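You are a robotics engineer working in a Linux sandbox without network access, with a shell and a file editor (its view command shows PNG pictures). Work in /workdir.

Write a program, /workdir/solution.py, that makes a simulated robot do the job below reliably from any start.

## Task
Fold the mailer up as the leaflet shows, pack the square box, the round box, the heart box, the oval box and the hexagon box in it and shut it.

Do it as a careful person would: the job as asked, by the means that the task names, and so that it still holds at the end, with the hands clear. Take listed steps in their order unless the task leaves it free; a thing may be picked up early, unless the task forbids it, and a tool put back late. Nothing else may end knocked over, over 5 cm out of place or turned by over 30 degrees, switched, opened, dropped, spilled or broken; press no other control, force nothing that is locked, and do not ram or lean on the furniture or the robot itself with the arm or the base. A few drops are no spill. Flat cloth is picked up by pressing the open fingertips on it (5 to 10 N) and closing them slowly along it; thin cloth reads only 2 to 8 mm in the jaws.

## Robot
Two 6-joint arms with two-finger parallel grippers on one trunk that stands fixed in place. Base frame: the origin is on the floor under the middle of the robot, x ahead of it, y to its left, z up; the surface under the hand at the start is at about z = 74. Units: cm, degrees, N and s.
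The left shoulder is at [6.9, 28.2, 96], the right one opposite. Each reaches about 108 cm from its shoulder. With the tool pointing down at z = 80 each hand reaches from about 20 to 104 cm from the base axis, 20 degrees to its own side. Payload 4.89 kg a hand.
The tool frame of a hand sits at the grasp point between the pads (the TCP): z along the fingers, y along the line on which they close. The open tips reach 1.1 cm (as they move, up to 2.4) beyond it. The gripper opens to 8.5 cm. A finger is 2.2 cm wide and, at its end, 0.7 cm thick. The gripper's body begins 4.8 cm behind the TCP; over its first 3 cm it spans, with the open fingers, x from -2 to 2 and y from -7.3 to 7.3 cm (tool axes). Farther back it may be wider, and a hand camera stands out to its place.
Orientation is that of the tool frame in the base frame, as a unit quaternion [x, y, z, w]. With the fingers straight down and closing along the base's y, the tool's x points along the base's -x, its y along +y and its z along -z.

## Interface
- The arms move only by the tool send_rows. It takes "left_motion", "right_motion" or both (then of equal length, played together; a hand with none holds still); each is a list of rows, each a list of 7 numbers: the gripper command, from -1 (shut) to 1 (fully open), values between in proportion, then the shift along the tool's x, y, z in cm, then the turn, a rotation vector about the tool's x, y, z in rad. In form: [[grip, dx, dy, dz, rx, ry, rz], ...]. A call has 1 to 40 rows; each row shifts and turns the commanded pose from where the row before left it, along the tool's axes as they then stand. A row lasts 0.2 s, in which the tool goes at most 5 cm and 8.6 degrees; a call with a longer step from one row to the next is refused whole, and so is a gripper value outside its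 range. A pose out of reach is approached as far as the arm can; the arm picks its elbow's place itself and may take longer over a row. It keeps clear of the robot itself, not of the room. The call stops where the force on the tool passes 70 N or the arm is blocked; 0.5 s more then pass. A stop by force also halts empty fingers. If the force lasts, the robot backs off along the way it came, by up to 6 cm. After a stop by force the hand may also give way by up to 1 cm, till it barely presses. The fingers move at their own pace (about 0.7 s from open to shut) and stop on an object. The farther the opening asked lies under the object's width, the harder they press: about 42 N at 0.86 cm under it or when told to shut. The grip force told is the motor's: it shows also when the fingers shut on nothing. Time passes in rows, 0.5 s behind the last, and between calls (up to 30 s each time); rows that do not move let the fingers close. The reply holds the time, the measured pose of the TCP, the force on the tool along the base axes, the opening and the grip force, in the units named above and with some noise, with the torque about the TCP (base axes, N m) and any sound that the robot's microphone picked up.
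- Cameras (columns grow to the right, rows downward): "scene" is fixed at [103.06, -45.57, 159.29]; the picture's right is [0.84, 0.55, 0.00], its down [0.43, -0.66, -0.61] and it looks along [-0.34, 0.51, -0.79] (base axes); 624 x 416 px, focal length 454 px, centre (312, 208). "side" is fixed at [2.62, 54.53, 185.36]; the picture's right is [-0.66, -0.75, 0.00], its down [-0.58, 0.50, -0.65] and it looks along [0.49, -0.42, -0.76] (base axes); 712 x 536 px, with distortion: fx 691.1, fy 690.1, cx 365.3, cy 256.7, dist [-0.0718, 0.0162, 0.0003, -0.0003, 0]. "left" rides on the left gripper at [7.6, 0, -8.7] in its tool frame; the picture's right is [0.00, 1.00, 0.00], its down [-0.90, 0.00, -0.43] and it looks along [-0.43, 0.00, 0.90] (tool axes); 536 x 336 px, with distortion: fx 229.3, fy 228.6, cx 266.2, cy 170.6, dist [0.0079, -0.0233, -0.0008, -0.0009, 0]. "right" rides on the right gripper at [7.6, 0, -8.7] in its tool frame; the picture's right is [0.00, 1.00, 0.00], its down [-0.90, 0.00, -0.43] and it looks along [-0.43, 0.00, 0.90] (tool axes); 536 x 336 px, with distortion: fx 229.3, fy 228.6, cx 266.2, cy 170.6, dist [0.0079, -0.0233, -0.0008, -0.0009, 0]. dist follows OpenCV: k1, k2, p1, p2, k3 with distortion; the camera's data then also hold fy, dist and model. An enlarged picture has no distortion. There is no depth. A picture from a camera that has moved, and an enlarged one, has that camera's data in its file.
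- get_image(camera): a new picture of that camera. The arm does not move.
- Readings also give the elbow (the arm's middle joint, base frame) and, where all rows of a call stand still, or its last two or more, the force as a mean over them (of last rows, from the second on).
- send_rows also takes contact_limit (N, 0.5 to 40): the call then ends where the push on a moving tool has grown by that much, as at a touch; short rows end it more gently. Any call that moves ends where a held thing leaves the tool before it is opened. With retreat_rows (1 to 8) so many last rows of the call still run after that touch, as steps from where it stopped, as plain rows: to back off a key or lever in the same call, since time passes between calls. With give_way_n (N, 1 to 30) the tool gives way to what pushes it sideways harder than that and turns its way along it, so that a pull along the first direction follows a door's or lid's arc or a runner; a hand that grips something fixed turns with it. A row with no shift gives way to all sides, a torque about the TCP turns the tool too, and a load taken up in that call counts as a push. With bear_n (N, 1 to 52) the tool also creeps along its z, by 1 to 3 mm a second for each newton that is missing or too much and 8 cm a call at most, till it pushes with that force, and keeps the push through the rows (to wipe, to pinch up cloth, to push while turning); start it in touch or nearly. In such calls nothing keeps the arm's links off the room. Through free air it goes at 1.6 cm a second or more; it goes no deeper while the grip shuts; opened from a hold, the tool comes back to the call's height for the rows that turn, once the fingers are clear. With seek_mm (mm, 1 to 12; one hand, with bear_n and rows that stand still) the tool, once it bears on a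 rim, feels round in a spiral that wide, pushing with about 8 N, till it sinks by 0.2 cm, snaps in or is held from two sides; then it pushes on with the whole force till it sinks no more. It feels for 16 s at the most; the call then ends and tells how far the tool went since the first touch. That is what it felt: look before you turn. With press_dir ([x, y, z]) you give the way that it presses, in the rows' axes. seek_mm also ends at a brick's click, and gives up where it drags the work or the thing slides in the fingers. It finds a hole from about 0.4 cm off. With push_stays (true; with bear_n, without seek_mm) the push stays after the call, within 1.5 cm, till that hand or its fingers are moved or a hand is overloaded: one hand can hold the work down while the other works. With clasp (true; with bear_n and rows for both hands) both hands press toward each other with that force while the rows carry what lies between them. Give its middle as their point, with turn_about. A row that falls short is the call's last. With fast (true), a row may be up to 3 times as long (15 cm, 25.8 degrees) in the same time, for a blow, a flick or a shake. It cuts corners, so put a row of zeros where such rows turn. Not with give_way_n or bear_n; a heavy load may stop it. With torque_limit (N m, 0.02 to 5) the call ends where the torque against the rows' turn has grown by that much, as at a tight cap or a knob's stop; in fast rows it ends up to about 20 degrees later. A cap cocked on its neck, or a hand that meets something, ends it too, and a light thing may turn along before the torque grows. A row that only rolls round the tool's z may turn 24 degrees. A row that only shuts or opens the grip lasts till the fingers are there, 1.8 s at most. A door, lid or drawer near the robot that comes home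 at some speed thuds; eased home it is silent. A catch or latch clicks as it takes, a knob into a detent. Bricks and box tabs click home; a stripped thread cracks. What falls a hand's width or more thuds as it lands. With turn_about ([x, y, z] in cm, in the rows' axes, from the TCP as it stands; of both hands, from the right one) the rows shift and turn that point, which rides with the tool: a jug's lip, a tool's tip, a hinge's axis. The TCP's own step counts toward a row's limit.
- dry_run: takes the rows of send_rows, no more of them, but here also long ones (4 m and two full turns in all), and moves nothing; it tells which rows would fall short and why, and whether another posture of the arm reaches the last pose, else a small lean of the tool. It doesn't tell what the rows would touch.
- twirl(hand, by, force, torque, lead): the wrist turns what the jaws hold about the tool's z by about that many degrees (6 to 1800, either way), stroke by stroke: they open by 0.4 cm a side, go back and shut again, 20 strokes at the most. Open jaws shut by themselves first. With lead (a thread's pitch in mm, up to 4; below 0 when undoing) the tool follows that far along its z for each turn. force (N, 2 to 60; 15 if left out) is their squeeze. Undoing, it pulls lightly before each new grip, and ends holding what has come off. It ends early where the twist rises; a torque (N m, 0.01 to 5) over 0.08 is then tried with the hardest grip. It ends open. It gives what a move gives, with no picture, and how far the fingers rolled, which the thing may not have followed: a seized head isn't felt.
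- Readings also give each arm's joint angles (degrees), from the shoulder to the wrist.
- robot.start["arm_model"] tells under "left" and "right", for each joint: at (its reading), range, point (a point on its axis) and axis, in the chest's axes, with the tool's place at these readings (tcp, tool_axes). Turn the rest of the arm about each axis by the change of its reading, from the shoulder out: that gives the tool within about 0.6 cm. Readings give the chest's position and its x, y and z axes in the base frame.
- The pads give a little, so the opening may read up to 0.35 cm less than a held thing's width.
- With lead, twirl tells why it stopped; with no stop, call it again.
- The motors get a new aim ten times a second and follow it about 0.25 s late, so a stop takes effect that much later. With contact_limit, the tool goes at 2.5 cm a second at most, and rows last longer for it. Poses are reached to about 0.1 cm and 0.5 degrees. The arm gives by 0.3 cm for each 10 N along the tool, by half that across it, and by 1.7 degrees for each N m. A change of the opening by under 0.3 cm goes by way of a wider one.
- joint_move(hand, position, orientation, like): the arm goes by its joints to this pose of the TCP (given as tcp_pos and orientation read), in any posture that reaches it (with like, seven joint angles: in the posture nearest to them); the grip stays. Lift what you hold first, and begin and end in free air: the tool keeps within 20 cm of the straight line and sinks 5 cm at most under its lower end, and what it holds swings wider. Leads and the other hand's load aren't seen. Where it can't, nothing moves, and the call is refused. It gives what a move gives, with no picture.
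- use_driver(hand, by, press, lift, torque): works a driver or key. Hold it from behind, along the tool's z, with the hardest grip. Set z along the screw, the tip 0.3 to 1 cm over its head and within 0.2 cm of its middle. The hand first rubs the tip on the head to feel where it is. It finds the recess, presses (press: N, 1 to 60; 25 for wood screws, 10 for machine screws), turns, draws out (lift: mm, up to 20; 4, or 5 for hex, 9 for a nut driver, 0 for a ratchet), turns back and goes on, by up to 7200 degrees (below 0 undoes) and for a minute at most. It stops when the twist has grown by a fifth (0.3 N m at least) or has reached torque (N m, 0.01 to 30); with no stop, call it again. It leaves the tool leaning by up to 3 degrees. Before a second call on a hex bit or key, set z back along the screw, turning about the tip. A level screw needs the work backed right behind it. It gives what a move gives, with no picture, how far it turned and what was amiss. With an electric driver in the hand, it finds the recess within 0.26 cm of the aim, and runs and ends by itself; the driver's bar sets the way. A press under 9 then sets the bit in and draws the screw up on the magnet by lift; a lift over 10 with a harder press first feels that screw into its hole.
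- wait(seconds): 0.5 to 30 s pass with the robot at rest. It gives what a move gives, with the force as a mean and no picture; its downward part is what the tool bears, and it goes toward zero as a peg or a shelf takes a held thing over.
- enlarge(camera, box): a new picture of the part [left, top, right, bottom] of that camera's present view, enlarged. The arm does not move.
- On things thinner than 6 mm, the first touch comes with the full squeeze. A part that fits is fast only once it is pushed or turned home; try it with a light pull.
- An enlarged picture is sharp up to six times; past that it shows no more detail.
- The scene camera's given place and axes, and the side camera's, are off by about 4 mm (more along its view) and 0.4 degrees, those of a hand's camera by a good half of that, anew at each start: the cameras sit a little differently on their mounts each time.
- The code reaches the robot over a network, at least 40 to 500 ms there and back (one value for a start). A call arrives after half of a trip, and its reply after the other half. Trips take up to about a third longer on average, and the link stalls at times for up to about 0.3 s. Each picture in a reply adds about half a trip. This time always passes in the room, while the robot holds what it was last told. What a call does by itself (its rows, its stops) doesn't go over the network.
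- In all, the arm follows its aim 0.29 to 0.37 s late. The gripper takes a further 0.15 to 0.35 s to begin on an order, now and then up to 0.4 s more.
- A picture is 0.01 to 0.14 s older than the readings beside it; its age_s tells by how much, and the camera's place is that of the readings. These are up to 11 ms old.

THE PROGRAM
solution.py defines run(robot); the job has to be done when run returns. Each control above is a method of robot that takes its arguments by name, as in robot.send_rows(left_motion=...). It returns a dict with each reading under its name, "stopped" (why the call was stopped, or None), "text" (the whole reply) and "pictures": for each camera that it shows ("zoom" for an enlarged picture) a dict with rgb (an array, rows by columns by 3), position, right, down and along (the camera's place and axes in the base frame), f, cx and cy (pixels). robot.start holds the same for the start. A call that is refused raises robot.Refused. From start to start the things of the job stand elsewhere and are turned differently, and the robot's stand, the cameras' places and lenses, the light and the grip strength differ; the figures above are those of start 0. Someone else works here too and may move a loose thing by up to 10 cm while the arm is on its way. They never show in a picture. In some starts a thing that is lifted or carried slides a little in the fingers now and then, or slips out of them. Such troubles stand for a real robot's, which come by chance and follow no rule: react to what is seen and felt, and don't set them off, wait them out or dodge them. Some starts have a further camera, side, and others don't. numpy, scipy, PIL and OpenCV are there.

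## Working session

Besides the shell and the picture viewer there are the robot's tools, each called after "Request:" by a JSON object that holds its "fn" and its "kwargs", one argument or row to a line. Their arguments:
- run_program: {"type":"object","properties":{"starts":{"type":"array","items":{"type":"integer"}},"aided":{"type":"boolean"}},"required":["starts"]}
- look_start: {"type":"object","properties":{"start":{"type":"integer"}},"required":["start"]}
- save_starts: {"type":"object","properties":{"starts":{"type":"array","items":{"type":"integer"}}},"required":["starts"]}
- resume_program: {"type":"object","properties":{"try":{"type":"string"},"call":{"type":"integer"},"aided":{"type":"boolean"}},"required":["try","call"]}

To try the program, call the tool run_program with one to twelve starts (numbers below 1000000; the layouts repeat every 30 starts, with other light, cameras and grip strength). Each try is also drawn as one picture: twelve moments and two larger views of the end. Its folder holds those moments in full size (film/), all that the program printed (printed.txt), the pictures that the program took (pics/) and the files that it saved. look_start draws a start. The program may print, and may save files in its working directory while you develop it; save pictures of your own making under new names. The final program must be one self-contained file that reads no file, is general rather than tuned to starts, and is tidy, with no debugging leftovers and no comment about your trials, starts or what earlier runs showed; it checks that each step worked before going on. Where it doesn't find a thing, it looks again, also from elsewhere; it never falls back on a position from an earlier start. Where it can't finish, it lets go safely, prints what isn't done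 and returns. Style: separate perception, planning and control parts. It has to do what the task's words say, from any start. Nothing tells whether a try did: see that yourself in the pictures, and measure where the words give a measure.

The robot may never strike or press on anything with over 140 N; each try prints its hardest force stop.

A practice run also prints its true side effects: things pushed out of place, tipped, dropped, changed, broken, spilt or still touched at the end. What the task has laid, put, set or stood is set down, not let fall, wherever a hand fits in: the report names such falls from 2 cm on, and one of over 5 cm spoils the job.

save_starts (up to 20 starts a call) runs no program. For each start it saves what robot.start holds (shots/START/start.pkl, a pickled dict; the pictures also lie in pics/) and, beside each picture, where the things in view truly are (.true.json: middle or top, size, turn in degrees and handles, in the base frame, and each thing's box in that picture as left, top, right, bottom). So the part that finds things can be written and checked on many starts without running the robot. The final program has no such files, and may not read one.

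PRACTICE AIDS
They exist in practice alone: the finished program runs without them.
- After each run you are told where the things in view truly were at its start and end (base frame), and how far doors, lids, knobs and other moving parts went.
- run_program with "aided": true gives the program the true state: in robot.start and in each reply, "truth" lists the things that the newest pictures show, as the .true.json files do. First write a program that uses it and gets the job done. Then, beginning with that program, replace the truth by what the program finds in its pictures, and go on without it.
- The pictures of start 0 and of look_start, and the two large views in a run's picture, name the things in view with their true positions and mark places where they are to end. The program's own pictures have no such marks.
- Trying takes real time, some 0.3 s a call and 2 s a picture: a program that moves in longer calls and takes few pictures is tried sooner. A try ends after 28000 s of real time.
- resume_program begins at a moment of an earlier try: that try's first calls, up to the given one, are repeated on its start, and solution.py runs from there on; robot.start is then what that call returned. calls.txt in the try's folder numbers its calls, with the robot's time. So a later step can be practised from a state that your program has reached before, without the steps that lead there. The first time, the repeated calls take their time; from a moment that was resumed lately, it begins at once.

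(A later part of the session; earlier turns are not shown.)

Request:
{"fn": "run_program", "kwargs": {
  "starts": [30,31,32,33,34,35,36,37,38,39]
}}

```text
start 30: the program ran to its end; ended at 822 s after 343 calls; force stops 0; side effects: none; picture: runs/060_start30/film.png
truly, at the start (base frame, cm): mailer middle [78.9, -3.2, 74.1], turned 31.0 degrees; square box middle [95.1, -18.7, 75.5], turned -179.0 degrees; mailer inside top [78.8, -3.1, 74.3], turned 31.0 degrees; round box middle [73.8, 33.0, 75.5], turned -81.0 degrees; heart box middle [64.2, -23.0, 75.3], turned -85.0 degrees; oval box middle [67.6, 43.4, 75.4], turned 8.0 degrees; hexagon box middle [75.0, -30.2, 75.5], turned 77.0 degrees; mailer lid flap middle [65.6, 19.3, 74.1], turned to 0.0 degrees (shut 90.0, open 0.0); mailer left lid wing middle [60.8, 7.2, 74.1], turned to 0.0 degrees (shut 90.0, open 0.0); mailer left front ear middle [74.0, -17.0, 74.1], turned to -0.0 degrees (shut 90.0, open 0.0); mailer lid middle [69.8, 12.2, 74.1], turned to -0.0 degrees (shut 90.0, open 0.0); mailer left back ear middle [64.6, -1.0, 74.1], turned to 0.0 degrees (shut 90.0, open 0.0); mailer inner wall middle [86.0, -15.3, 74.1], turned to 0.0 degrees (shut 90.0, open 0.0); mailer left side middle [69.2, -8.9, 74.1], turned to 0.0 degrees (shut 90.0, open 0.0); mailer wall top middle [84.8, -13.2, 74.1], turned to -0.0 degrees (shut 90.0, open 0.0); mailer right lid wing middle [78.5, 17.6, 74.1], turned to 0.0 degrees (shut 90.0, open 0.0)
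truly, at the end (base frame, cm): mailer middle [69.4, -8.8, 74.1], turned 1.0 degrees; square box middle [74.7, -11.4, 75.8], turned -179.0 degrees; mailer inside top [69.4, -8.6, 74.3], turned 1.0 degrees; round box middle [64.0, -11.2, 75.8], turned -84.0 degrees; heart box middle [71.7, -6.1, 75.6], turned 42.0 degrees; oval box middle [69.6, -11.5, 75.7], turned 0.0 degrees; hexagon box middle [64.7, -5.8, 75.8], turned 150.0 degrees; mailer wall top middle [69.5, -15.7, 78.2], turned to 91.0 degrees (shut 90.0, open 0.0); mailer left front ear middle [62.9, -15.7, 76.2], turned to 89.5 degrees (shut 90.0, open 0.0); mailer front wall middle [69.5, -16.0, 76.2], turned to 89.3 degrees (shut 90.0, open 0.0); mailer inner wall middle [69.5, -15.3, 76.2], turned to 88.0 degrees (shut 90.0, open 0.0); mailer lid flap middle [69.5, -14.8, 76.7], turned to 86.6 degrees (shut 90.0, open 0.0); mailer right front ear middle [76.0, -15.6, 76.1], turned to 89.5 degrees (shut 90.0, open 0.0); mailer left side middle [60.3, -8.9, 76.2], turned to 89.4 degrees (shut 90.0, open 0.0); mailer left lid wing middle [60.9, -8.5, 76.8], turned to 94.7 degrees (shut 90.0, open 0.0); mailer lid middle [69.4, -8.1, 78.3], turned to 92.7 degrees (shut 90.0, open 0.0)
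truly, parts that move: mailer lid flap turns from 90 (shut) to 0 (open) degrees: 0 at the start, -0.1 to 135.2 on the way, 86.6 at the end; mailer left lid wing turns from 90 (shut) to 0 (open) degrees: 0 at the start, 0 to 166.5 on the way, 94.7 at the end; mailer left front ear turns from 90 (shut) to 0 (open) degrees: -0 at the start, -59.3 to 140.5 on the way, 89.5 at the end; mailer lid turns from 90 (shut) to 0 (open) degrees: -0 at the start, -14.1 to 92.7 on the way, 92.7 at the end; mailer left back ear turns from 90 (shut) to 0 (open) degrees: 0 at the start, -59.2 to 140.4 on the way, 83.7 at the end; mailer inner wall turns from 90 (shut) to 0 (open) degrees: 0 at the start, -0.1 to 109.6 on the way, 88 at the end; mailer left side turns from 90 (shut) to 0 (open) degrees: 0 at the start, -0.1 to 154.5 on the way, 89.4 at the end; mailer wall top turns from 90 (shut) to 0 (open) degrees: -0 at the start, -0.1 to 97.7 on the way, 91 at the end
11 shut the lid: call 342 t=816 
cpu 44 t 822.5

start 31: the program ran to its end; ended at 1048 s after 397 calls; force stops 1, the hardest at 70 N; side effects: none; picture: runs/060_start31/film.png
truly, at the start (base frame, cm): mailer middle [79.4, -7.8, 74.1], turned 4.0 degrees; square box middle [74.8, -32.1, 75.5], turned -169.0 degrees; mailer inside top [79.4, -7.6, 74.3], turned 4.0 degrees; round box middle [70.9, 29.6, 75.5], turned -121.0 degrees; heart box middle [83.0, -31.3, 75.3], turned -104.0 degrees; oval box middle [85.6, 34.2, 75.4], turned -20.0 degrees; hexagon box middle [96.2, -26.0, 75.5], turned -71.0 degrees; mailer left lid wing middle [67.8, 9.6, 74.1], turned to 0.0 degrees (shut 90.0, open 0.0); mailer lid flap middle [77.4, 18.3, 74.1], turned to 0.0 degrees (shut 90.0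, open 0.0); mailer lid middle [78.0, 10.1, 74.1], turned to 0.0 degrees (shut 90.0, open 0.0); mailer left back ear middle [67.5, 0.5, 74.1], turned to 0.0 degrees (shut 90.0, open 0.0); mailer left front ear middle [69.0, -18.0, 74.1], turned to -0.0 degrees (shut 90.0, open 0.0); mailer back wall middle [78.7, 1.4, 74.1], turned to -0.0 degrees (shut 90.0, open 0.0); mailer left side middle [68.2, -8.7, 74.1], turned to 0.0 degrees (shut 90.0, open 0.0); mailer right lid wing middle [88.2, 11.2, 74.1], turned to 0.0 degrees (shut 90.0, open 0.0); mailer inner wall middle [80.5, -21.7, 74.1], turned to 0.0 degrees (shut 90.0, open 0.0)
truly, at the end (base frame, cm): mailer middle [74.7, -8.9, 74.1], turned 0.0 degrees; square box middle [80.1, -11.1, 75.8], turned -180.0 degrees; mailer inside top [74.7, -8.8, 74.3], turned 0.0 degrees; round box middle [69.1, -11.4, 75.8], turned -123.0 degrees; heart box middle [75.5, -6.5, 75.6], turned -44.0 degrees; oval box middle [74.8, -11.9, 75.7], turned 3.0 degrees; hexagon box middle [70.0, -6.1, 75.8], turned 31.0 degrees; mailer left front ear middle [68.2, -15.8, 76.2], turned to 89.5 degrees (shut 90.0, open 0.0); mailer wall top middle [74.8, -15.8, 78.2], turned to 93.0 degrees (shut 90.0, open 0.0); mailer front wall middle [74.8, -16.1, 76.2], turned to 89.3 degrees (shut 90.0, open 0.0); mailer inner wall middle [74.8, -15.4, 76.2], turned to 86.0 degrees (shut 90.0, open 0.0); mailer lid flap middle [74.8, -15.0, 76.5], turned to 86.0 degrees (shut 90.0, open 0.0); mailer right front ear middle [81.4, -15.7, 76.2], turned to 89.5 degrees (shut 90.0, open 0.0); mailer left side middle [65.6, -9.0, 76.2], turned to 89.4 degrees (shut 90.0, open 0.0); mailer left lid wing middle [66.2, -8.5, 76.7], turned to 94.6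 degrees (shut 90.0, open 0.0); mailer lid middle [74.7, -8.2, 78.2], turned to 93.4 degrees (shut 90.0, open 0.0)
truly, parts that move: mailer left lid wing turns from 90 (shut) to 0 (open) degrees: 0 at the start, 0 to 167.5 on the way, 94.6 at the end; mailer lid flap turns from 90 (shut) to 0 (open) degrees: 0 at the start, 0 to 134.2 on the way, 86 at the end; mailer lid turns from 90 (shut) to 0 (open) degrees: 0 at the start, -23.3 to 93.4 on the way, 93.4 at the end; mailer left back ear turns from 90 (shut) to 0 (open) degrees: 0 at the start, -69.1 to 141.3 on the way, 85 at the end; mailer left front ear turns from 90 (shut) to 0 (open) degrees: -0 at the start, -67.4 to 143.1 on the way, 89.5 at the end; mailer back wall turns from 90 (shut) to 0 (open) degrees: -0 at the start, -0.2 to 90.6 on the way, 87 at the end; mailer left side turns from 90 (shut) to 0 (open) degrees: 0 at the start, 0 to 157.6 on the way, 89.4 at the end; mailer right lid wing turns from 90 (shut) to 0 (open) degrees: 0 at the start, 0 to 157.6 on the way, 94 at the end
  [117] stopped in row 4 (right hand): the force on the tool passed its limit at 70 N (the readings are from after the stop); the commanded pose is now the measured one
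  !! [117] fold the front wall over: stopped in row 4 (right hand): the force on the tool passed its limit at 70 N (the readings are from after the stop); the commanded pose is now the measured one
  !! [295] pack the oval box: something is in the way of the fingers
11 shut the lid: call 396 t=1041 
cpu 48 t 1048.3

start 32: the program ran to its end; ended at 1065 s after 423 calls; force stops 0; side effects: none; picture: runs/060_start32/film.png
truly, at the start (base frame, cm): mailer middle [79.1, -6.0, 74.1], turned -24.0 degrees; square box middle [90.9, -22.8, 75.5], turned 162.0 degrees; mailer inside top [79.2, -5.9, 74.3], turned -24.0 degrees; round box middle [74.3, 33.1, 75.5], turned 17.0 degrees; heart box middle [68.3, -26.3, 75.3], turned 118.0 degrees; oval box middle [97.3, 25.5, 75.4], turned -146.0 degrees; hexagon box middle [71.4, -35.8, 75.5], turned -49.0 degrees; mailer left back ear middle [72.7, 6.9, 74.1], turned to 0.0 degrees (shut 90.0, open 0.0); mailer left side middle [68.9, -1.4, 74.1], turned to 0.0 degrees (shut 90.0, open 0.0); mailer inner wall middle [73.4, -18.8, 74.1], turned to 0.0 degrees (shut 90.0, open 0.0); mailer left lid wing middle [77.2, 14.8, 74.1], turned to 0.0 degrees (shut 90.0, open 0.0); mailer left front ear middle [65.1, -10.0, 74.1], turned to -0.0 degrees (shut 90.0, open 0.0); mailer wall top middle [74.4, -16.6, 74.1], turned to -0.0 degrees (shut 90.0, open 0.0); mailer front wall middle [75.4, -14.4, 74.1], turned to -0.0 degrees (shut 90.0, open 0.0); mailer back wall middle [82.9, 2.4, 74.1], turned to -0.0 degrees (shut 90.0, open 0.0); mailer right front ear middle [85.5, -19.2, 74.1], turned to -0.0 degrees (shut 90.0, open 0.0)
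truly, at the end (base frame, cm): mailer middle [70.0, -10.2, 74.1], turned -2.0 degrees; square box middle [75.4, -12.5, 75.8], turned 178.0 degrees; mailer inside top [70.0, -10.0, 74.3], turned -2.0 degrees; heart box middle [70.8, -6.2, 75.6], turned -142.0 degrees; oval box middle [70.0, -12.9, 75.7], turned 178.0 degrees; hexagon box middle [65.3, -7.3, 75.8], turned 27.0 degrees; mailer wall top middle [69.7, -17.0, 78.3], turned to 85.3 degrees (shut 90.0, open 0.0); mailer left front ear middle [63.1, -16.7, 76.2], turned to 89.5 degrees (shut 90.0, open 0.0); mailer front wall middle [69.7, -17.3, 76.2], turned to 89.3 degrees (shut 90.0, open 0.0); mailer lid flap middle [69.8, -16.2, 76.8], turned to 87.0 degrees (shut 90.0, open 0.0); mailer inner wall middle [69.8, -16.6, 76.3], turned to 93.6 degrees (shut 90.0, open 0.0); mailer right front ear middle [76.3, -17.3, 76.2], turned to 89.5 degrees (shut 90.0, open 0.0); mailer lid middle [70.1, -9.4, 78.3], turned to 92.2 degrees (shut 90.0, open 0.0); mailer left lid wing middle [61.5, -9.4, 76.8], turned to 94.2 degrees (shut 90.0, open 0.0); mailer left side middle [60.9, -9.8, 76.2], turned to 89.4 degrees (shut 90.0, open 0.0); mailer right lid wing middle [78.6, -10.1, 76.8], turned to 96.8 degrees (shut 90.0, open 0.0)
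truly, parts that move: mailer left back ear turns from 90 (shut) to 0 (open) degrees: 0 at the start, -28.4 to 139.6 on the way, 83.4 at the end; mailer left side turns from 90 (shut) to 0 (open) degrees: 0 at the start, 0 to 146.6 on the way, 89.4 at the end; mailer inner wall turns from 90 (shut) to 0 (open) degrees: 0 at the start, -0.2 to 124.9 on the way, 93.6 at the end; mailer left lid wing turns from 90 (shut) to 0 (open) degrees: 0 at the start, 0 to 166.8 on the way, 94.2 at the end; mailer left front ear turns from 90 (shut) to 0 (open) degrees: -0 at the start, -28.5 to 141.1 on the way, 89.5 at the end; mailer wall top turns from 90 (shut) to 0 (open) degrees: -0 at the start, -0 to 95.6 on the way, 85.3 at the end; mailer front wall turns from 90 (shut) to 0 (open) degrees: -0 at the start, -0 to 90.7 on the way, 89.3 at the end; mailer back wall turns from 90 (shut) to 0 (open) degrees: -0 at the start, -0.2 to 90.6 on the way, 86.9 at the end
  !! [31] raise the sides: stopped in row 4 (right hand): the held thing left the tool; the commanded pose is now the measured one
  !! [74] raise the sides: stopped in row 7 (right hand): the held thing left the tool; the commanded pose is now the measured one
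11 shut the lid: call 422 t=1058 
cpu 59 t 1064.7

start 33: the program ran to its end; ended at 869 s after 356 calls; force stops 0; side effects: none; picture: runs/060_start33/film.png
truly, at the start (base frame, cm): mailer middle [82.9, -5.0, 74.1], turned 27.0 degrees; square box middle [83.9, -36.0, 75.5], turned 158.0 degrees; mailer inside top [82.8, -4.8, 74.3], turned 27.0 degrees; round box middle [82.4, 28.8, 75.5], turned -147.0 degrees; heart box middle [95.5, -28.6, 75.3], turned 5.0 degrees; oval box middle [74.6, 27.3, 75.4], turned 38.0 degrees; hexagon box middle [69.6, -21.3, 75.5], turned 161.0 degrees; mailer lid flap middle [70.9, 18.2, 74.1], turned to 0.0 degrees (shut 90.0, open 0.0); mailer left lid wing middle [65.4, 6.4, 74.1], turned to 0.0 degrees (shut 90.0, open 0.0); mailer lid middle [74.7, 10.9, 74.1], turned to -0.0 degrees (shut 90.0, open 0.0); mailer left front ear middle [77.3, -18.5, 74.1], turned to -0.0 degrees (shut 90.0, open 0.0); mailer right lid wing middle [83.6, 15.9, 74.1], turned to 0.0 degrees (shut 90.0, open 0.0); mailer left side middle [72.9, -10.2, 74.1], turned to 0.0 degrees (shut 90.0, open 0.0); mailer left back ear middle [68.8, -2.0, 74.1], turned to 0.0 degrees (shut 90.0, open 0.0); mailer back wall middle [78.7, 3.2, 74.1], turned to -0.0 degrees (shut 90.0, open 0.0); mailer wall top middle [88.3, -15.3, 74.1], turned to -0.0 degrees (shut 90.0, open 0.0)
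truly, at the end (base frame, cm): mailer middle [74.6, -8.1, 74.1], turned 1.0 degrees; square box middle [80.1, -10.3, 75.8], turned -179.0 degrees; mailer inside top [74.6, -8.0, 74.3], turned 1.0 degrees; round box middle [69.0, -10.4, 75.8], turned -150.0 degrees; heart box middle [76.6, -5.7, 75.6], turned 44.0 degrees; oval box middle [74.8, -10.7, 75.7], turned 0.0 degrees; hexagon box middle [69.7, -5.1, 75.8], turned -90.0 degrees; mailer left front ear middle [68.1, -15.1, 76.2], turned to 89.5 degrees (shut 90.0, open 0.0); mailer wall top middle [74.7, -15.0, 78.3], turned to 88.2 degrees (shut 90.0, open 0.0); mailer front wall middle [74.7, -15.3, 76.2], turned to 89.3 degrees (shut 90.0, open 0.0); mailer inner wall middle [74.7, -14.6, 76.3], turned to 90.8 degrees (shut 90.0, open 0.0); mailer lid flap middle [74.7, -14.2, 76.7], turned to 86.5 degrees (shut 90.0, open 0.0); mailer right front ear middle [81.3, -14.9, 76.2], turned to 89.5 degrees (shut 90.0, open 0.0); mailer left side middle [65.4, -8.3, 76.2], turned to 89.4 degrees (shut 90.0, open 0.0); mailer left lid wing middle [66.0, -7.8, 76.8], turned to 93.8 degrees (shut 90.0, open 0.0); mailer lid middle [74.6, -7.4, 78.3], turned to 92.8 degrees (shut 90.0, open 0.0)
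truly, parts that move: mailer lid flap turns from 90 (shut) to 0 (open) degrees: 0 at the start, 0 to 136 on the way, 86.5 at the end; mailer left lid wing turns from 90 (shut) to 0 (open) degrees: 0 at the start, 0 to 166.4 on the way, 93.8 at the end; mailer lid turns from 90 (shut) to 0 (open) degrees: -0 at the start, -24.4 to 92.8 on the way, 92.8 at the end; mailer left front ear turns from 90 (shut) to 0 (open) degrees: -0 at the start, -47.5 to 144 on the way, 89.5 at the end; mailer right lid wing turns from 90 (shut) to 0 (open) degrees: 0 at the start, 0 to 163.5 on the way, 97.4 at the end; mailer left side turns from 90 (shut) to 0 (open) degrees: 0 at the start, -0.3 to 151.2 on the way, 89.4 at the end; mailer left back ear turns from 90 (shut) to 0 (open) degrees: 0 at the start, -47.5 to 138.3 on the way, 84.3 at the end; mailer back wall turns from 90 (shut) to 0 (open) degrees: -0 at the start, -0.2 to 90.6 on the way, 86.9 at the end
11 shut the lid: call 355 t=863 
cpu 46 t 868.9

start 34: the program ran to its end; ended at 892 s after 342 calls; force stops 0; side effects: none; picture: runs/060_start34/film.png
truly, at the start (base frame, cm): mailer middle [78.1, -14.1, 74.1], turned 30.0 degrees; square box middle [93.2, -41.1, 75.5], turned 69.0 degrees; mailer inside top [78.0, -13.9, 74.3], turned 30.0 degrees; round box middle [77.5, 32.0, 75.5], turned -49.0 degrees; heart box middle [97.7, -31.4, 75.3], turned 70.0 degrees; oval box middle [80.8, 14.5, 75.4], turned -125.0 degrees; hexagon box middle [66.0, -35.3, 75.5], turned -42.0 degrees; mailer lid flap middle [65.2, 8.7, 74.1], turned to 0.0 degrees (shut 90.0, open 0.0); mailer left lid wing middle [60.2, -3.3, 74.1], turned to 0.0 degrees (shut 90.0, open 0.0); mailer lid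 middle [69.3, 1.5, 74.1], turned to -0.0 degrees (shut 90.0, open 0.0); mailer left back ear middle [63.9, -11.6, 74.1], turned to 0.0 degrees (shut 90.0, open 0.0); mailer right lid wing middle [78.0, 6.8, 74.1], turned to 0.0 degrees (shut 90.0, open 0.0); mailer back wall middle [73.6, -6.0, 74.1], turned to -0.0 degrees (shut 90.0, open 0.0); mailer left front ear middle [73.0, -27.7, 74.1], turned to -0.0 degrees (shut 90.0, open 0.0); mailer left side middle [68.3, -19.6, 74.1], turned to 0.0 degrees (shut 90.0, open 0.0); mailer right back ear middle [83.3, -0.6, 74.1], turned to 0.0 degrees (shut 90.0, open 0.0)
truly, at the end (base frame, cm): mailer middle [69.8, -9.3, 74.1], turned 1.0 degrees; square box middle [75.3, -11.6, 75.8], turned 91.0 degrees; mailer inside top [69.8, -9.2, 74.3], turned 1.0 degrees; round box middle [64.2, -11.6, 75.8], turned -58.0 degrees; heart box middle [71.9, -5.6, 75.6], turned 136.0 degrees; oval box middle [69.8, -11.9, 75.7], turned -180.0 degrees; hexagon box middle [64.9, -6.3, 75.8], turned 30.0 degrees; mailer wall top middle [69.8, -16.2, 78.2], turned to 91.4 degrees (shut 90.0, open 0.0); mailer left front ear middle [63.2, -16.3, 76.2], turned to 89.5 degrees (shut 90.0, open 0.0); mailer front wall middle [69.8, -16.5, 76.2], turned to 89.3 degrees (shut 90.0, open 0.0); mailer inner wall middle [69.8, -15.8, 76.2], turned to 87.6 degrees (shut 90.0, open 0.0); mailer lid flap middle [69.8, -15.4, 76.7], turned to 86.3 degrees (shut 90.0, open 0.0); mailer right front ear middle [76.4, -16.1, 76.1], turned to 89.5 degrees (shut 90.0, open 0.0); mailer left side middle [60.6, -9.4, 76.2], turned to 89.4 degrees (shut 90.0, open 0.0); mailer left lid wing middle [61.1, -9.0, 76.7], turned to 93.5 degrees (shut 90.0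, open 0.0); mailer lid middle [69.8, -8.6, 78.3], turned to 93.0 degrees (shut 90.0, open 0.0)
truly, parts that move: mailer lid flap turns from 90 (shut) to 0 (open) degrees: 0 at the start, -0.1 to 135.3 on the way, 86.3 at the end; mailer left lid wing turns from 90 (shut) to 0 (open) degrees: 0 at the start, 0 to 164.4 on the way, 93.5 at the end; mailer lid turns from 90 (shut) to 0 (open) degrees: -0 at the start, -21.9 to 93 on the way, 93 at the end; mailer left back ear turns from 90 (shut) to 0 (open) degrees: 0 at the start, -47.2 to 139.1 on the way, 84.5 at the end; mailer right lid wing turns from 90 (shut) to 0 (open) degrees: 0 at the start, 0 to 159.3 on the way, 95 at the end; mailer back wall turns from 90 (shut) to 0 (open) degrees: -0 at the start, -0.2 to 90.6 on the way, 86.9 at the end; mailer left front ear turns from 90 (shut) to 0 (open) degrees: -0 at the start, -47.2 to 143.6 on the way, 89.5 at the end; mailer left side turns from 90 (shut) to 0 (open) degrees: 0 at the start, -0.1 to 151.1 on the way, 89.4 at the end
11 shut the lid: call 341 t=885 
cpu 45 t 891.9

start 35: the program ran to its end; ended at 918 s after 341 calls; force stops 0; side effects: none; picture: runs/060_start35/film.png
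truly, at the start (base frame, cm): mailer middle [73.7, -2.5, 74.1], turned 0.0 degrees; square box middle [66.2, -36.5, 75.5], turned -59.0 degrees; mailer inside top [73.7, -2.3, 74.3], turned 0.0 degrees; round box middle [92.2, 17.1, 75.5], turned 73.0 degrees; heart box middle [89.2, -29.6, 75.3], turned 21.0 degrees; oval box middle [83.8, 35.6, 75.4], turned -90.0 degrees; hexagon box middle [74.8, -29.4, 75.5], turned 115.0 degrees; mailer lid flap middle [73.7, 23.7, 74.1], turned to 0.0 degrees (shut 90.0, open 0.0); mailer left lid wing middle [63.5, 15.7, 74.1], turned to 0.0 degrees (shut 90.0, open 0.0); mailer lid middle [73.7, 15.5, 74.1], turned to 0.0 degrees (shut 90.0, open 0.0); mailer left back ear middle [62.5, 6.7, 74.1], turned to 0.0 degrees (shut 90.0, open 0.0); mailer back wall middle [73.7, 6.8, 74.1], turned to -0.0 degrees (shut 90.0, open 0.0); mailer right lid wing middle [84.0, 15.7, 74.1], turned to 0.0 degrees (shut 90.0, open 0.0); mailer inner wall middle [73.7, -16.4, 74.1], turned to 0.0 degrees (shut 90.0, open 0.0); mailer wall top middle [73.7, -14.1, 74.1], turned to -0.0 degrees (shut 90.0, open 0.0); mailer right back ear middle [84.9, 6.7, 74.1], turned to 0.0 degrees (shut 90.0, open 0.0)
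truly, at the end (base frame, cm): mailer middle [69.6, -8.8, 74.1], turned 2.0 degrees; square box middle [74.9, -10.8, 75.8], turned -88.0 degrees; mailer inside top [69.6, -8.7, 74.3], turned 2.0 degrees; round box middle [64.2, -11.3, 75.8], turned 78.0 degrees; heart box middle [71.5, -5.3, 75.6], turned 138.0 degrees; oval box middle [69.4, -11.5, 75.7], turned -177.0 degrees; hexagon box middle [64.8, -6.1, 75.8], turned -149.0 degrees; mailer wall top middle [69.8, -15.7, 78.3], turned to 85.1 degrees (shut 90.0, open 0.0); mailer left front ear middle [63.2, -15.9, 76.2], turned to 89.5 degrees (shut 90.0, open 0.0); mailer front wall middle [69.8, -16.0, 76.2], turned to 89.3 degrees (shut 90.0, open 0.0); mailer inner wall middle [69.8, -15.3, 76.3], turned to 93.8 degrees (shut 90.0, open 0.0); mailer lid flap middle [69.8, -14.9, 76.7], turned to 86.6 degrees (shut 90.0, open 0.0); mailer right front ear middle [76.4, -15.5, 76.2], turned to 89.5 degrees (shut 90.0, open 0.0); mailer left side middle [60.4, -9.1, 76.2], turned to 89.4 degrees (shut 90.0, open 0.0); mailer left lid wing middle [61.0, -8.6, 76.8], turned to 94.0 degrees (shut 90.0, open 0.0); mailer lid middle [69.6, -8.1, 78.3], turned to 92.7 degrees (shut 90.0, open 0.0)
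truly, parts that move: mailer lid flap turns from 90 (shut) to 0 (open) degrees: 0 at the start, 0 to 136.5 on the way, 86.6 at the end; mailer left lid wing turns from 90 (shut) to 0 (open) degrees: 0 at the start, 0 to 165.4 on the way, 94 at the end; mailer lid turns from 90 (shut) to 0 (open) degrees: 0 at the start, -17.2 to 92.7 on the way, 92.7 at the end; mailer left back ear turns from 90 (shut) to 0 (open) degrees: 0 at the start, -45.5 to 138.6 on the way, 83.2 at the end; mailer back wall turns from 90 (shut) to 0 (open) degrees: -0 at the start, -0.2 to 90.7 on the way, 86.9 at the end; mailer right lid wing turns from 90 (shut) to 0 (open) degrees: 0 at the start, 0 to 162.9 on the way, 97.1 at the end; mailer inner wall turns from 90 (shut) to 0 (open) degrees: 0 at the start, -0.1 to 122.2 on the way, 93.8 at the end; mailer wall top turns from 90 (shut) to 0 (open) degrees: -0 at the start, -0 to 95.3 on the way, 85.1 at the end
11 shut the lid: call 340 t=910 
cpu 40 t 918.0

start 36: the program ran to its end; ended at 965 s after 373 calls; force stops 0; side effects: none; picture: runs/060_start36/film.png
truly, at the start (base frame, cm): mailer middle [76.1, -0.2, 74.1], turned -30.0 degrees; square box middle [68.3, -27.4, 75.5], turned 29.0 degrees; mailer inside top [76.2, 0.0, 74.3], turned -30.0 degrees; round box middle [90.7, 39.4, 75.5], turned 85.0 degrees; heart box middle [86.4, -21.5, 75.3], turned 93.0 degrees; oval box middle [83.3, 34.3, 75.4], turned -166.0 degrees; hexagon box middle [76.3, -28.4, 75.5], turned -59.0 degrees; mailer inner wall middle [69.1, -12.2, 74.1], turned to 0.0 degrees (shut 90.0, open 0.0); mailer left side middle [66.4, 5.5, 74.1], turned to 0.0 degrees (shut 90.0, open 0.0); mailer left back ear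 middle [71.0, 13.4, 74.1], turned to 0.0 degrees (shut 90.0, open 0.0); mailer left front ear middle [61.7, -2.7, 74.1], turned to -0.0 degrees (shut 90.0, open 0.0); mailer wall top middle [70.3, -10.2, 74.1], turned to -0.0 degrees (shut 90.0, open 0.0); mailer front wall middle [71.5, -8.2, 74.1], turned to -0.0 degrees (shut 90.0, open 0.0); mailer left lid wing middle [76.4, 20.7, 74.1], turned to 0.0 degrees (shut 90.0, open 0.0); mailer right front ear middle [81.1, -13.9, 74.1], turned to -0.0 degrees (shut 90.0, open 0.0); mailer back wall middle [80.7, 7.8, 74.1], turned to -0.0 degrees (shut 90.0, open 0.0)
truly, at the end (base frame, cm): mailer middle [69.3, -9.9, 74.1], turned -4.0 degrees; square box middle [74.9, -12.7, 75.8], turned -3.0 degrees; mailer inside top [69.3, -9.7, 74.3], turned -4.0 degrees; round box middle [63.6, -11.9, 75.8], turned 70.0 degrees; heart box middle [70.1, -5.8, 75.6], turned -142.0 degrees; oval box middle [69.1, -12.7, 75.7], turned 176.0 degrees; hexagon box middle [64.6, -6.8, 75.8], turned 27.0 degrees; mailer wall top middle [68.9, -16.7, 78.3], turned to 89.2 degrees (shut 90.0, open 0.0); mailer left front ear middle [62.3, -16.3, 76.2], turned to 89.5 degrees (shut 90.0, open 0.0); mailer front wall middle [68.9, -17.1, 76.2], turned to 89.3 degrees (shut 90.0, open 0.0); mailer inner wall middle [68.9, -16.4, 76.2], turned to 89.8 degrees (shut 90.0, open 0.0); mailer lid flap middle [68.9, -15.9, 76.7], turned to 86.6 degrees (shut 90.0, open 0.0); mailer right front ear middle [75.5, -17.1, 76.2], turned to 89.5 degrees (shut 90.0, open 0.0); mailer lid middle [69.4, -9.2, 78.3], turned to 92.7 degrees (shut 90.0, open 0.0); mailer left lid wing middle [60.8, -8.9, 76.8], turned to 94.3 degrees (shut 90.0, open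 0.0); mailer left side middle [60.2, -9.3, 76.2], turned to 89.4 degrees (shut 90.0, open 0.0)
truly, parts that move: mailer inner wall turns from 90 (shut) to 0 (open) degrees: 0 at the start, -0.2 to 109.3 on the way, 89.8 at the end; mailer left side turns from 90 (shut) to 0 (open) degrees: 0 at the start, -0.2 to 150.7 on the way, 89.4 at the end; mailer left back ear turns from 90 (shut) to 0 (open) degrees: 0 at the start, -46 to 143.5 on the way, 83.9 at the end; mailer left front ear turns from 90 (shut) to 0 (open) degrees: -0 at the start, -46 to 140.1 on the way, 89.5 at the end; mailer wall top turns from 90 (shut) to 0 (open) degrees: -0 at the start, -0 to 95.7 on the way, 89.2 at the end; mailer front wall turns from 90 (shut) to 0 (open) degrees: -0 at the start, -0 to 89.9 on the way, 89.3 at the end; mailer left lid wing turns from 90 (shut) to 0 (open) degrees: 0 at the start, 0 to 165 on the way, 94.3 at the end; mailer right front ear turns from 90 (shut) to 0 (open) degrees: -0 at the start, -41.5 to 135.4 on the way, 89.5 at the end
11 shut the lid: call 372 t=958 
cpu 51 t 964.5

start 37: the program ran to its end; ended at 929 s after 378 calls; force stops 0; side effects: none; picture: runs/060_start37/film.png
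truly, at the start (base frame, cm): mailer middle [75.9, -3.8, 74.1], turned -21.0 degrees; square box middle [68.5, -31.5, 75.5], turned -174.0 degrees; mailer inside top [76.0, -3.6, 74.3], turned -21.0 degrees; round box middle [64.3, 17.9, 75.5], turned 57.0 degrees; heart box middle [64.9, -20.4, 75.3], turned -123.0 degrees; oval box middle [87.4, 28.3, 75.4], turned -72.0 degrees; hexagon box middle [79.5, -28.7, 75.5], turned 147.0 degrees; mailer inner wall middle [70.9, -16.8, 74.1], turned to 0.0 degrees (shut 90.0, open 0.0); mailer wall top middle [71.7, -14.6, 74.1], turned to -0.0 degrees (shut 90.0, open 0.0); mailer left front ear middle [62.1, -8.5, 74.1], turned to -0.0 degrees (shut 90.0, open 0.0); mailer front wall middle [72.6, -12.4, 74.1], turned to -0.0 degrees (shut 90.0, open 0.0); mailer left lid wing middle [73.0, 16.9, 74.1], turned to 0.0 degrees (shut 90.0, open 0.0); mailer left back ear middle [68.8, 8.8, 74.1], turned to 0.0 degrees (shut 90.0, open 0.0); mailer left side middle [65.5, 0.3, 74.1], turned to 0.0 degrees (shut 90.0, open 0.0); mailer right front ear middle [83.0, -16.6, 74.1], turned to -0.0 degrees (shut 90.0, open 0.0); mailer lid middle [82.5, 12.9, 74.1], turned to 0.0 degrees (shut 90.0, open 0.0)
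truly, at the end (base frame, cm): mailer middle [69.2, -9.2, 74.1], turned -1.0 degrees; square box middle [74.5, -11.5, 75.8], turned -180.0 degrees; mailer inside top [69.2, -9.1, 74.3], turned -1.0 degrees; round box middle [63.8, -11.5, 75.8], turned 67.0 degrees; heart box middle [70.2, -6.4, 75.6], turned -46.0 degrees; oval box middle [69.3, -11.8, 75.7], turned -2.0 degrees; hexagon box middle [64.5, -6.1, 75.8], turned -151.0 degrees; mailer wall top middle [69.1, -16.1, 78.2], turned to 90.8 degrees (shut 90.0, open 0.0); mailer left front ear middle [62.5, -16.0, 76.2], turned to 89.5 degrees (shut 90.0, open 0.0); mailer front wall middle [69.1, -16.4, 76.2], turned to 89.3 degrees (shut 90.0, open 0.0); mailer lid flap middle [69.1, -15.3, 76.8], turned to 86.7 degrees (shut 90.0, open 0.0); mailer inner wall middle [69.1, -15.7, 76.2], turned to 88.2 degrees (shut 90.0, open 0.0); mailer right front ear middle [75.7, -16.1, 76.2], turned to 89.5 degrees (shut 90.0, open 0.0); mailer lid middle [69.2, -8.5, 78.3], turned to 92.5 degrees (shut 90.0, open 0.0); mailer left lid wing middle [60.6, -8.7, 76.8], turned to 94.0 degrees (shut 90.0, open 0.0); mailer left side middle [60.0, -9.1, 76.2], turned to 89.4 degrees (shut 90.0, open 0.0)
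truly, parts that move: mailer inner wall turns from 90 (shut) to 0 (open) degrees: 0 at the start, -0.2 to 108.1 on the way, 88.2 at the end; mailer wall top turns from 90 (shut) to 0 (open) degrees: -0 at the start, -0 to 98.1 on the way, 90.8 at the end; mailer left front ear turns from 90 (shut) to 0 (open) degrees: -0 at the start, -36.2 to 140.7 on the way, 89.5 at the end; mailer front wall turns from 90 (shut) to 0 (open) degrees: -0 at the start, -0 to 90.7 on the way, 89.3 at the end; mailer left lid wing turns from 90 (shut) to 0 (open) degrees: 0 at the start, 0 to 164.5 on the way, 94 at the end; mailer left back ear turns from 90 (shut) to 0 (open) degrees: 0 at the start, -36.2 to 138.6 on the way, 84.4 at the end; mailer left side turns from 90 (shut) to 0 (open) degrees: 0 at the start, -0.7 to 148.3 on the way, 89.4 at the end; mailer right front ear turns from 90 (shut) to 0 (open) degrees: -0 at the start, -27.9 to 137.9 on the way, 89.5 at the end
11 shut the lid: call 377 t=922 
cpu 47 t 928.7

start 38: the program ran to its end; ended at 965 s after 373 calls; force stops 0; side effects: none; picture: runs/060_start38/film.png
truly, at the start (base frame, cm): mailer middle [83.5, -4.6, 74.1], turned -6.0 degrees; square box middle [67.5, -27.0, 75.5], turned 32.0 degrees; mailer inside top [83.5, -4.4, 74.3], turned -6.0 degrees; round box middle [87.4, 36.9, 75.5], turned 38.0 degrees; heart box middle [80.4, -40.2, 75.3], turned 112.0 degrees; oval box middle [69.4, 28.1, 75.4], turned -93.0 degrees; hexagon box middle [75.6, -29.3, 75.5], turned -77.0 degrees; mailer left front ear middle [71.4, -12.7, 74.1], turned to -0.0 degrees (shut 90.0, open 0.0); mailer inner wall middle [82.0, -18.4, 74.1], turned to 0.0 degrees (shut 90.0, open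 0.0); mailer wall top middle [82.2, -16.1, 74.1], turned to -0.0 degrees (shut 90.0, open 0.0); mailer left lid wing middle [75.3, 14.6, 74.1], turned to 0.0 degrees (shut 90.0, open 0.0); mailer front wall middle [82.5, -13.7, 74.1], turned to -0.0 degrees (shut 90.0, open 0.0); mailer left back ear middle [73.3, 5.7, 74.1], turned to 0.0 degrees (shut 90.0, open 0.0); mailer left side middle [72.3, -3.4, 74.1], turned to 0.0 degrees (shut 90.0, open 0.0)
truly, at the end (base frame, cm): mailer middle [68.7, -8.8, 74.1], turned 0.0 degrees; square box middle [74.0, -11.1, 75.8], turned 0.0 degrees; mailer inside top [68.7, -8.6, 74.3], turned 0.0 degrees; round box middle [62.9, -11.1, 75.8], turned 37.0 degrees; heart box middle [69.4, -5.1, 75.6], turned -137.0 degrees; oval box middle [68.5, -11.4, 75.7], turned -180.0 degrees; hexagon box middle [64.0, -5.7, 75.8], turned 30.0 degrees; mailer wall top middle [68.7, -15.7, 78.3], turned to 85.3 degrees (shut 90.0, open 0.0); mailer left front ear middle [62.1, -15.7, 76.2], turned to 89.5 degrees (shut 90.0, open 0.0); mailer front wall middle [68.7, -16.0, 76.2], turned to 89.3 degrees (shut 90.0, open 0.0); mailer inner wall middle [68.7, -15.3, 76.3], turned to 93.7 degrees (shut 90.0, open 0.0); mailer lid flap middle [68.7, -14.8, 76.8], turned to 86.8 degrees (shut 90.0, open 0.0); mailer right front ear middle [75.3, -15.6, 76.2], turned to 89.5 degrees (shut 90.0, open 0.0); mailer lid middle [68.7, -8.1, 78.3], turned to 92.4 degrees (shut 90.0, open 0.0); mailer left lid wing middle [60.1, -8.4, 76.8], turned to 93.5 degrees (shut 90.0, open 0.0); mailer left side middle [59.5, -8.8, 76.2], turned to 89.4 degrees (shut 90.0, open 0.0)
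truly, parts that move: mailer left front ear turns from 90 (shut) to 0 (open) degrees: -0 at the start, -44.3 to 143.2 on the way, 89.5 at the end; mailer inner wall turns from 90 (shut) to 0 (open) degrees: 0 at the start, -0.1 to 123 on the way, 93.7 at the end; mailer wall top turns from 90 (shut) to 0 (open) degrees: -0 at the start, -0 to 95.6 on the way, 85.3 at the end; mailer left lid wing turns from 90 (shut) to 0 (open) degrees: 0 at the start, -0.6 to 162.7 on the way, 93.5 at the end; mailer front wall turns from 90 (shut) to 0 (open) degrees: -0 at the start, -0.1 to 90.7 on the way, 89.3 at the end; mailer left back ear turns from 90 (shut) to 0 (open) degrees: 0 at the start, -44.3 to 135.8 on the way, 83.3 at the end; mailer left side turns from 90 (shut) to 0 (open) degrees: 0 at the start, 0 to 150.3 on the way, 89.4 at the end; mailer lid flap turns from 90 (shut) to 0 (open) degrees: 0 at the start, 0 to 137.4 on the way, 86.8 at the end
11 shut the lid: call 372 t=958 
cpu 41 t 964.5

start 39: the program ran to its end; ended at 875 s after 330 calls; force stops 0; side effects: none; picture: runs/060_start39/film.png
truly, at the start (base frame, cm): mailer middle [73.9, -1.5, 74.1], turned -4.0 degrees; square box middle [70.5, -30.6, 75.5], turned -156.0 degrees; mailer inside top [73.9, -1.3, 74.3], turned -4.0 degrees; round box middle [80.0, 33.8, 75.5], turned -161.0 degrees; heart box middle [80.6, -28.2, 75.3], turned -141.0 degrees; oval box middle [92.8, 21.6, 75.4], turned -109.0 degrees; hexagon box middle [91.9, -23.3, 75.5], turned -49.0 degrees; mailer inner wall middle [73.0, -15.4, 74.1], turned to 0.0 degrees (shut 90.0, open 0.0); mailer left lid wing middle [64.9, 17.4, 74.1], turned to 0.0 degrees (shut 90.0, open 0.0);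 mailer wall top middle [73.1, -13.1, 74.1], turned to -0.0 degrees (shut 90.0, open 0.0); mailer left back ear middle [63.3, 8.4, 74.1], turned to 0.0 degrees (shut 90.0, open 0.0); mailer left front ear middle [62.1, -10.1, 74.1], turned to -0.0 degrees (shut 90.0, open 0.0); mailer front wall middle [73.3, -10.7, 74.1], turned to -0.0 degrees (shut 90.0, open 0.0); mailer lid middle [75.1, 16.4, 74.1], turned to 0.0 degrees (shut 90.0, open 0.0); mailer lid flap middle [75.6, 24.7, 74.1], turned to 0.0 degrees (shut 90.0, open 0.0); mailer back wall middle [74.5, 7.7, 74.1], turned to -0.0 degrees (shut 90.0, open 0.0)
truly, at the end (base frame, cm): mailer middle [68.8, -9.3, 74.1], turned -1.0 degrees; square box middle [74.3, -11.8, 75.8], turned -180.0 degrees; mailer inside top [68.8, -9.1, 74.3], turned -1.0 degrees; round box middle [63.4, -11.5, 75.8], turned -164.0 degrees; heart box middle [69.8, -6.9, 75.6], turned -45.0 degrees; oval box middle [68.9, -11.9, 75.7], turned 179.0 degrees; hexagon box middle [64.1, -6.1, 75.8], turned 29.0 degrees; mailer wall top middle [68.8, -16.1, 78.3], turned to 89.7 degrees (shut 90.0, open 0.0); mailer left front ear middle [62.2, -16.1, 76.2], turned to 89.5 degrees (shut 90.0, open 0.0); mailer front wall middle [68.8, -16.5, 76.2], turned to 89.3 degrees (shut 90.0, open 0.0); mailer inner wall middle [68.8, -15.8, 76.2], turned to 89.4 degrees (shut 90.0, open 0.0); mailer lid flap middle [68.8, -15.3, 76.7], turned to 86.6 degrees (shut 90.0, open 0.0); mailer right front ear middle [75.4, -16.2, 76.2], turned to 89.5 degrees (shut 90.0, open 0.0); mailer lid middle [68.8, -8.6, 78.3], turned to 92.7 degrees (shut 90.0, open 0.0); mailer left side middle [59.7, -9.2, 76.2], turned to 89.4 degrees (shut 90.0,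 open 0.0); mailer left lid wing middle [60.3, -8.8, 76.8], turned to 94.3 degrees (shut 90.0, open 0.0)
truly, parts that move: mailer inner wall turns from 90 (shut) to 0 (open) degrees: 0 at the start, -0.2 to 109.1 on the way, 89.4 at the end; mailer left lid wing turns from 90 (shut) to 0 (open) degrees: 0 at the start, 0 to 164.9 on the way, 94.3 at the end; mailer wall top turns from 90 (shut) to 0 (open) degrees: -0 at the start, -0 to 97.5 on the way, 89.7 at the end; mailer left back ear turns from 90 (shut) to 0 (open) degrees: 0 at the start, -54.8 to 141.5 on the way, 83.4 at the end; mailer left front ear turns from 90 (shut) to 0 (open) degrees: -0 at the start, -54.8 to 141 on the way, 89.5 at the end; mailer front wall turns from 90 (shut) to 0 (open) degrees: -0 at the start, -0.1 to 90 on the way, 89.3 at the end; mailer lid turns from 90 (shut) to 0 (open) degrees: 0 at the start, -12.7 to 92.7 on the way, 92.7 at the end; mailer lid flap turns from 90 (shut) to 0 (open) degrees: 0 at the start, -0.1 to 136 on the way, 86.6 at the end
11 shut the lid: call 329 t=868 
cpu 42 t 875.2
```

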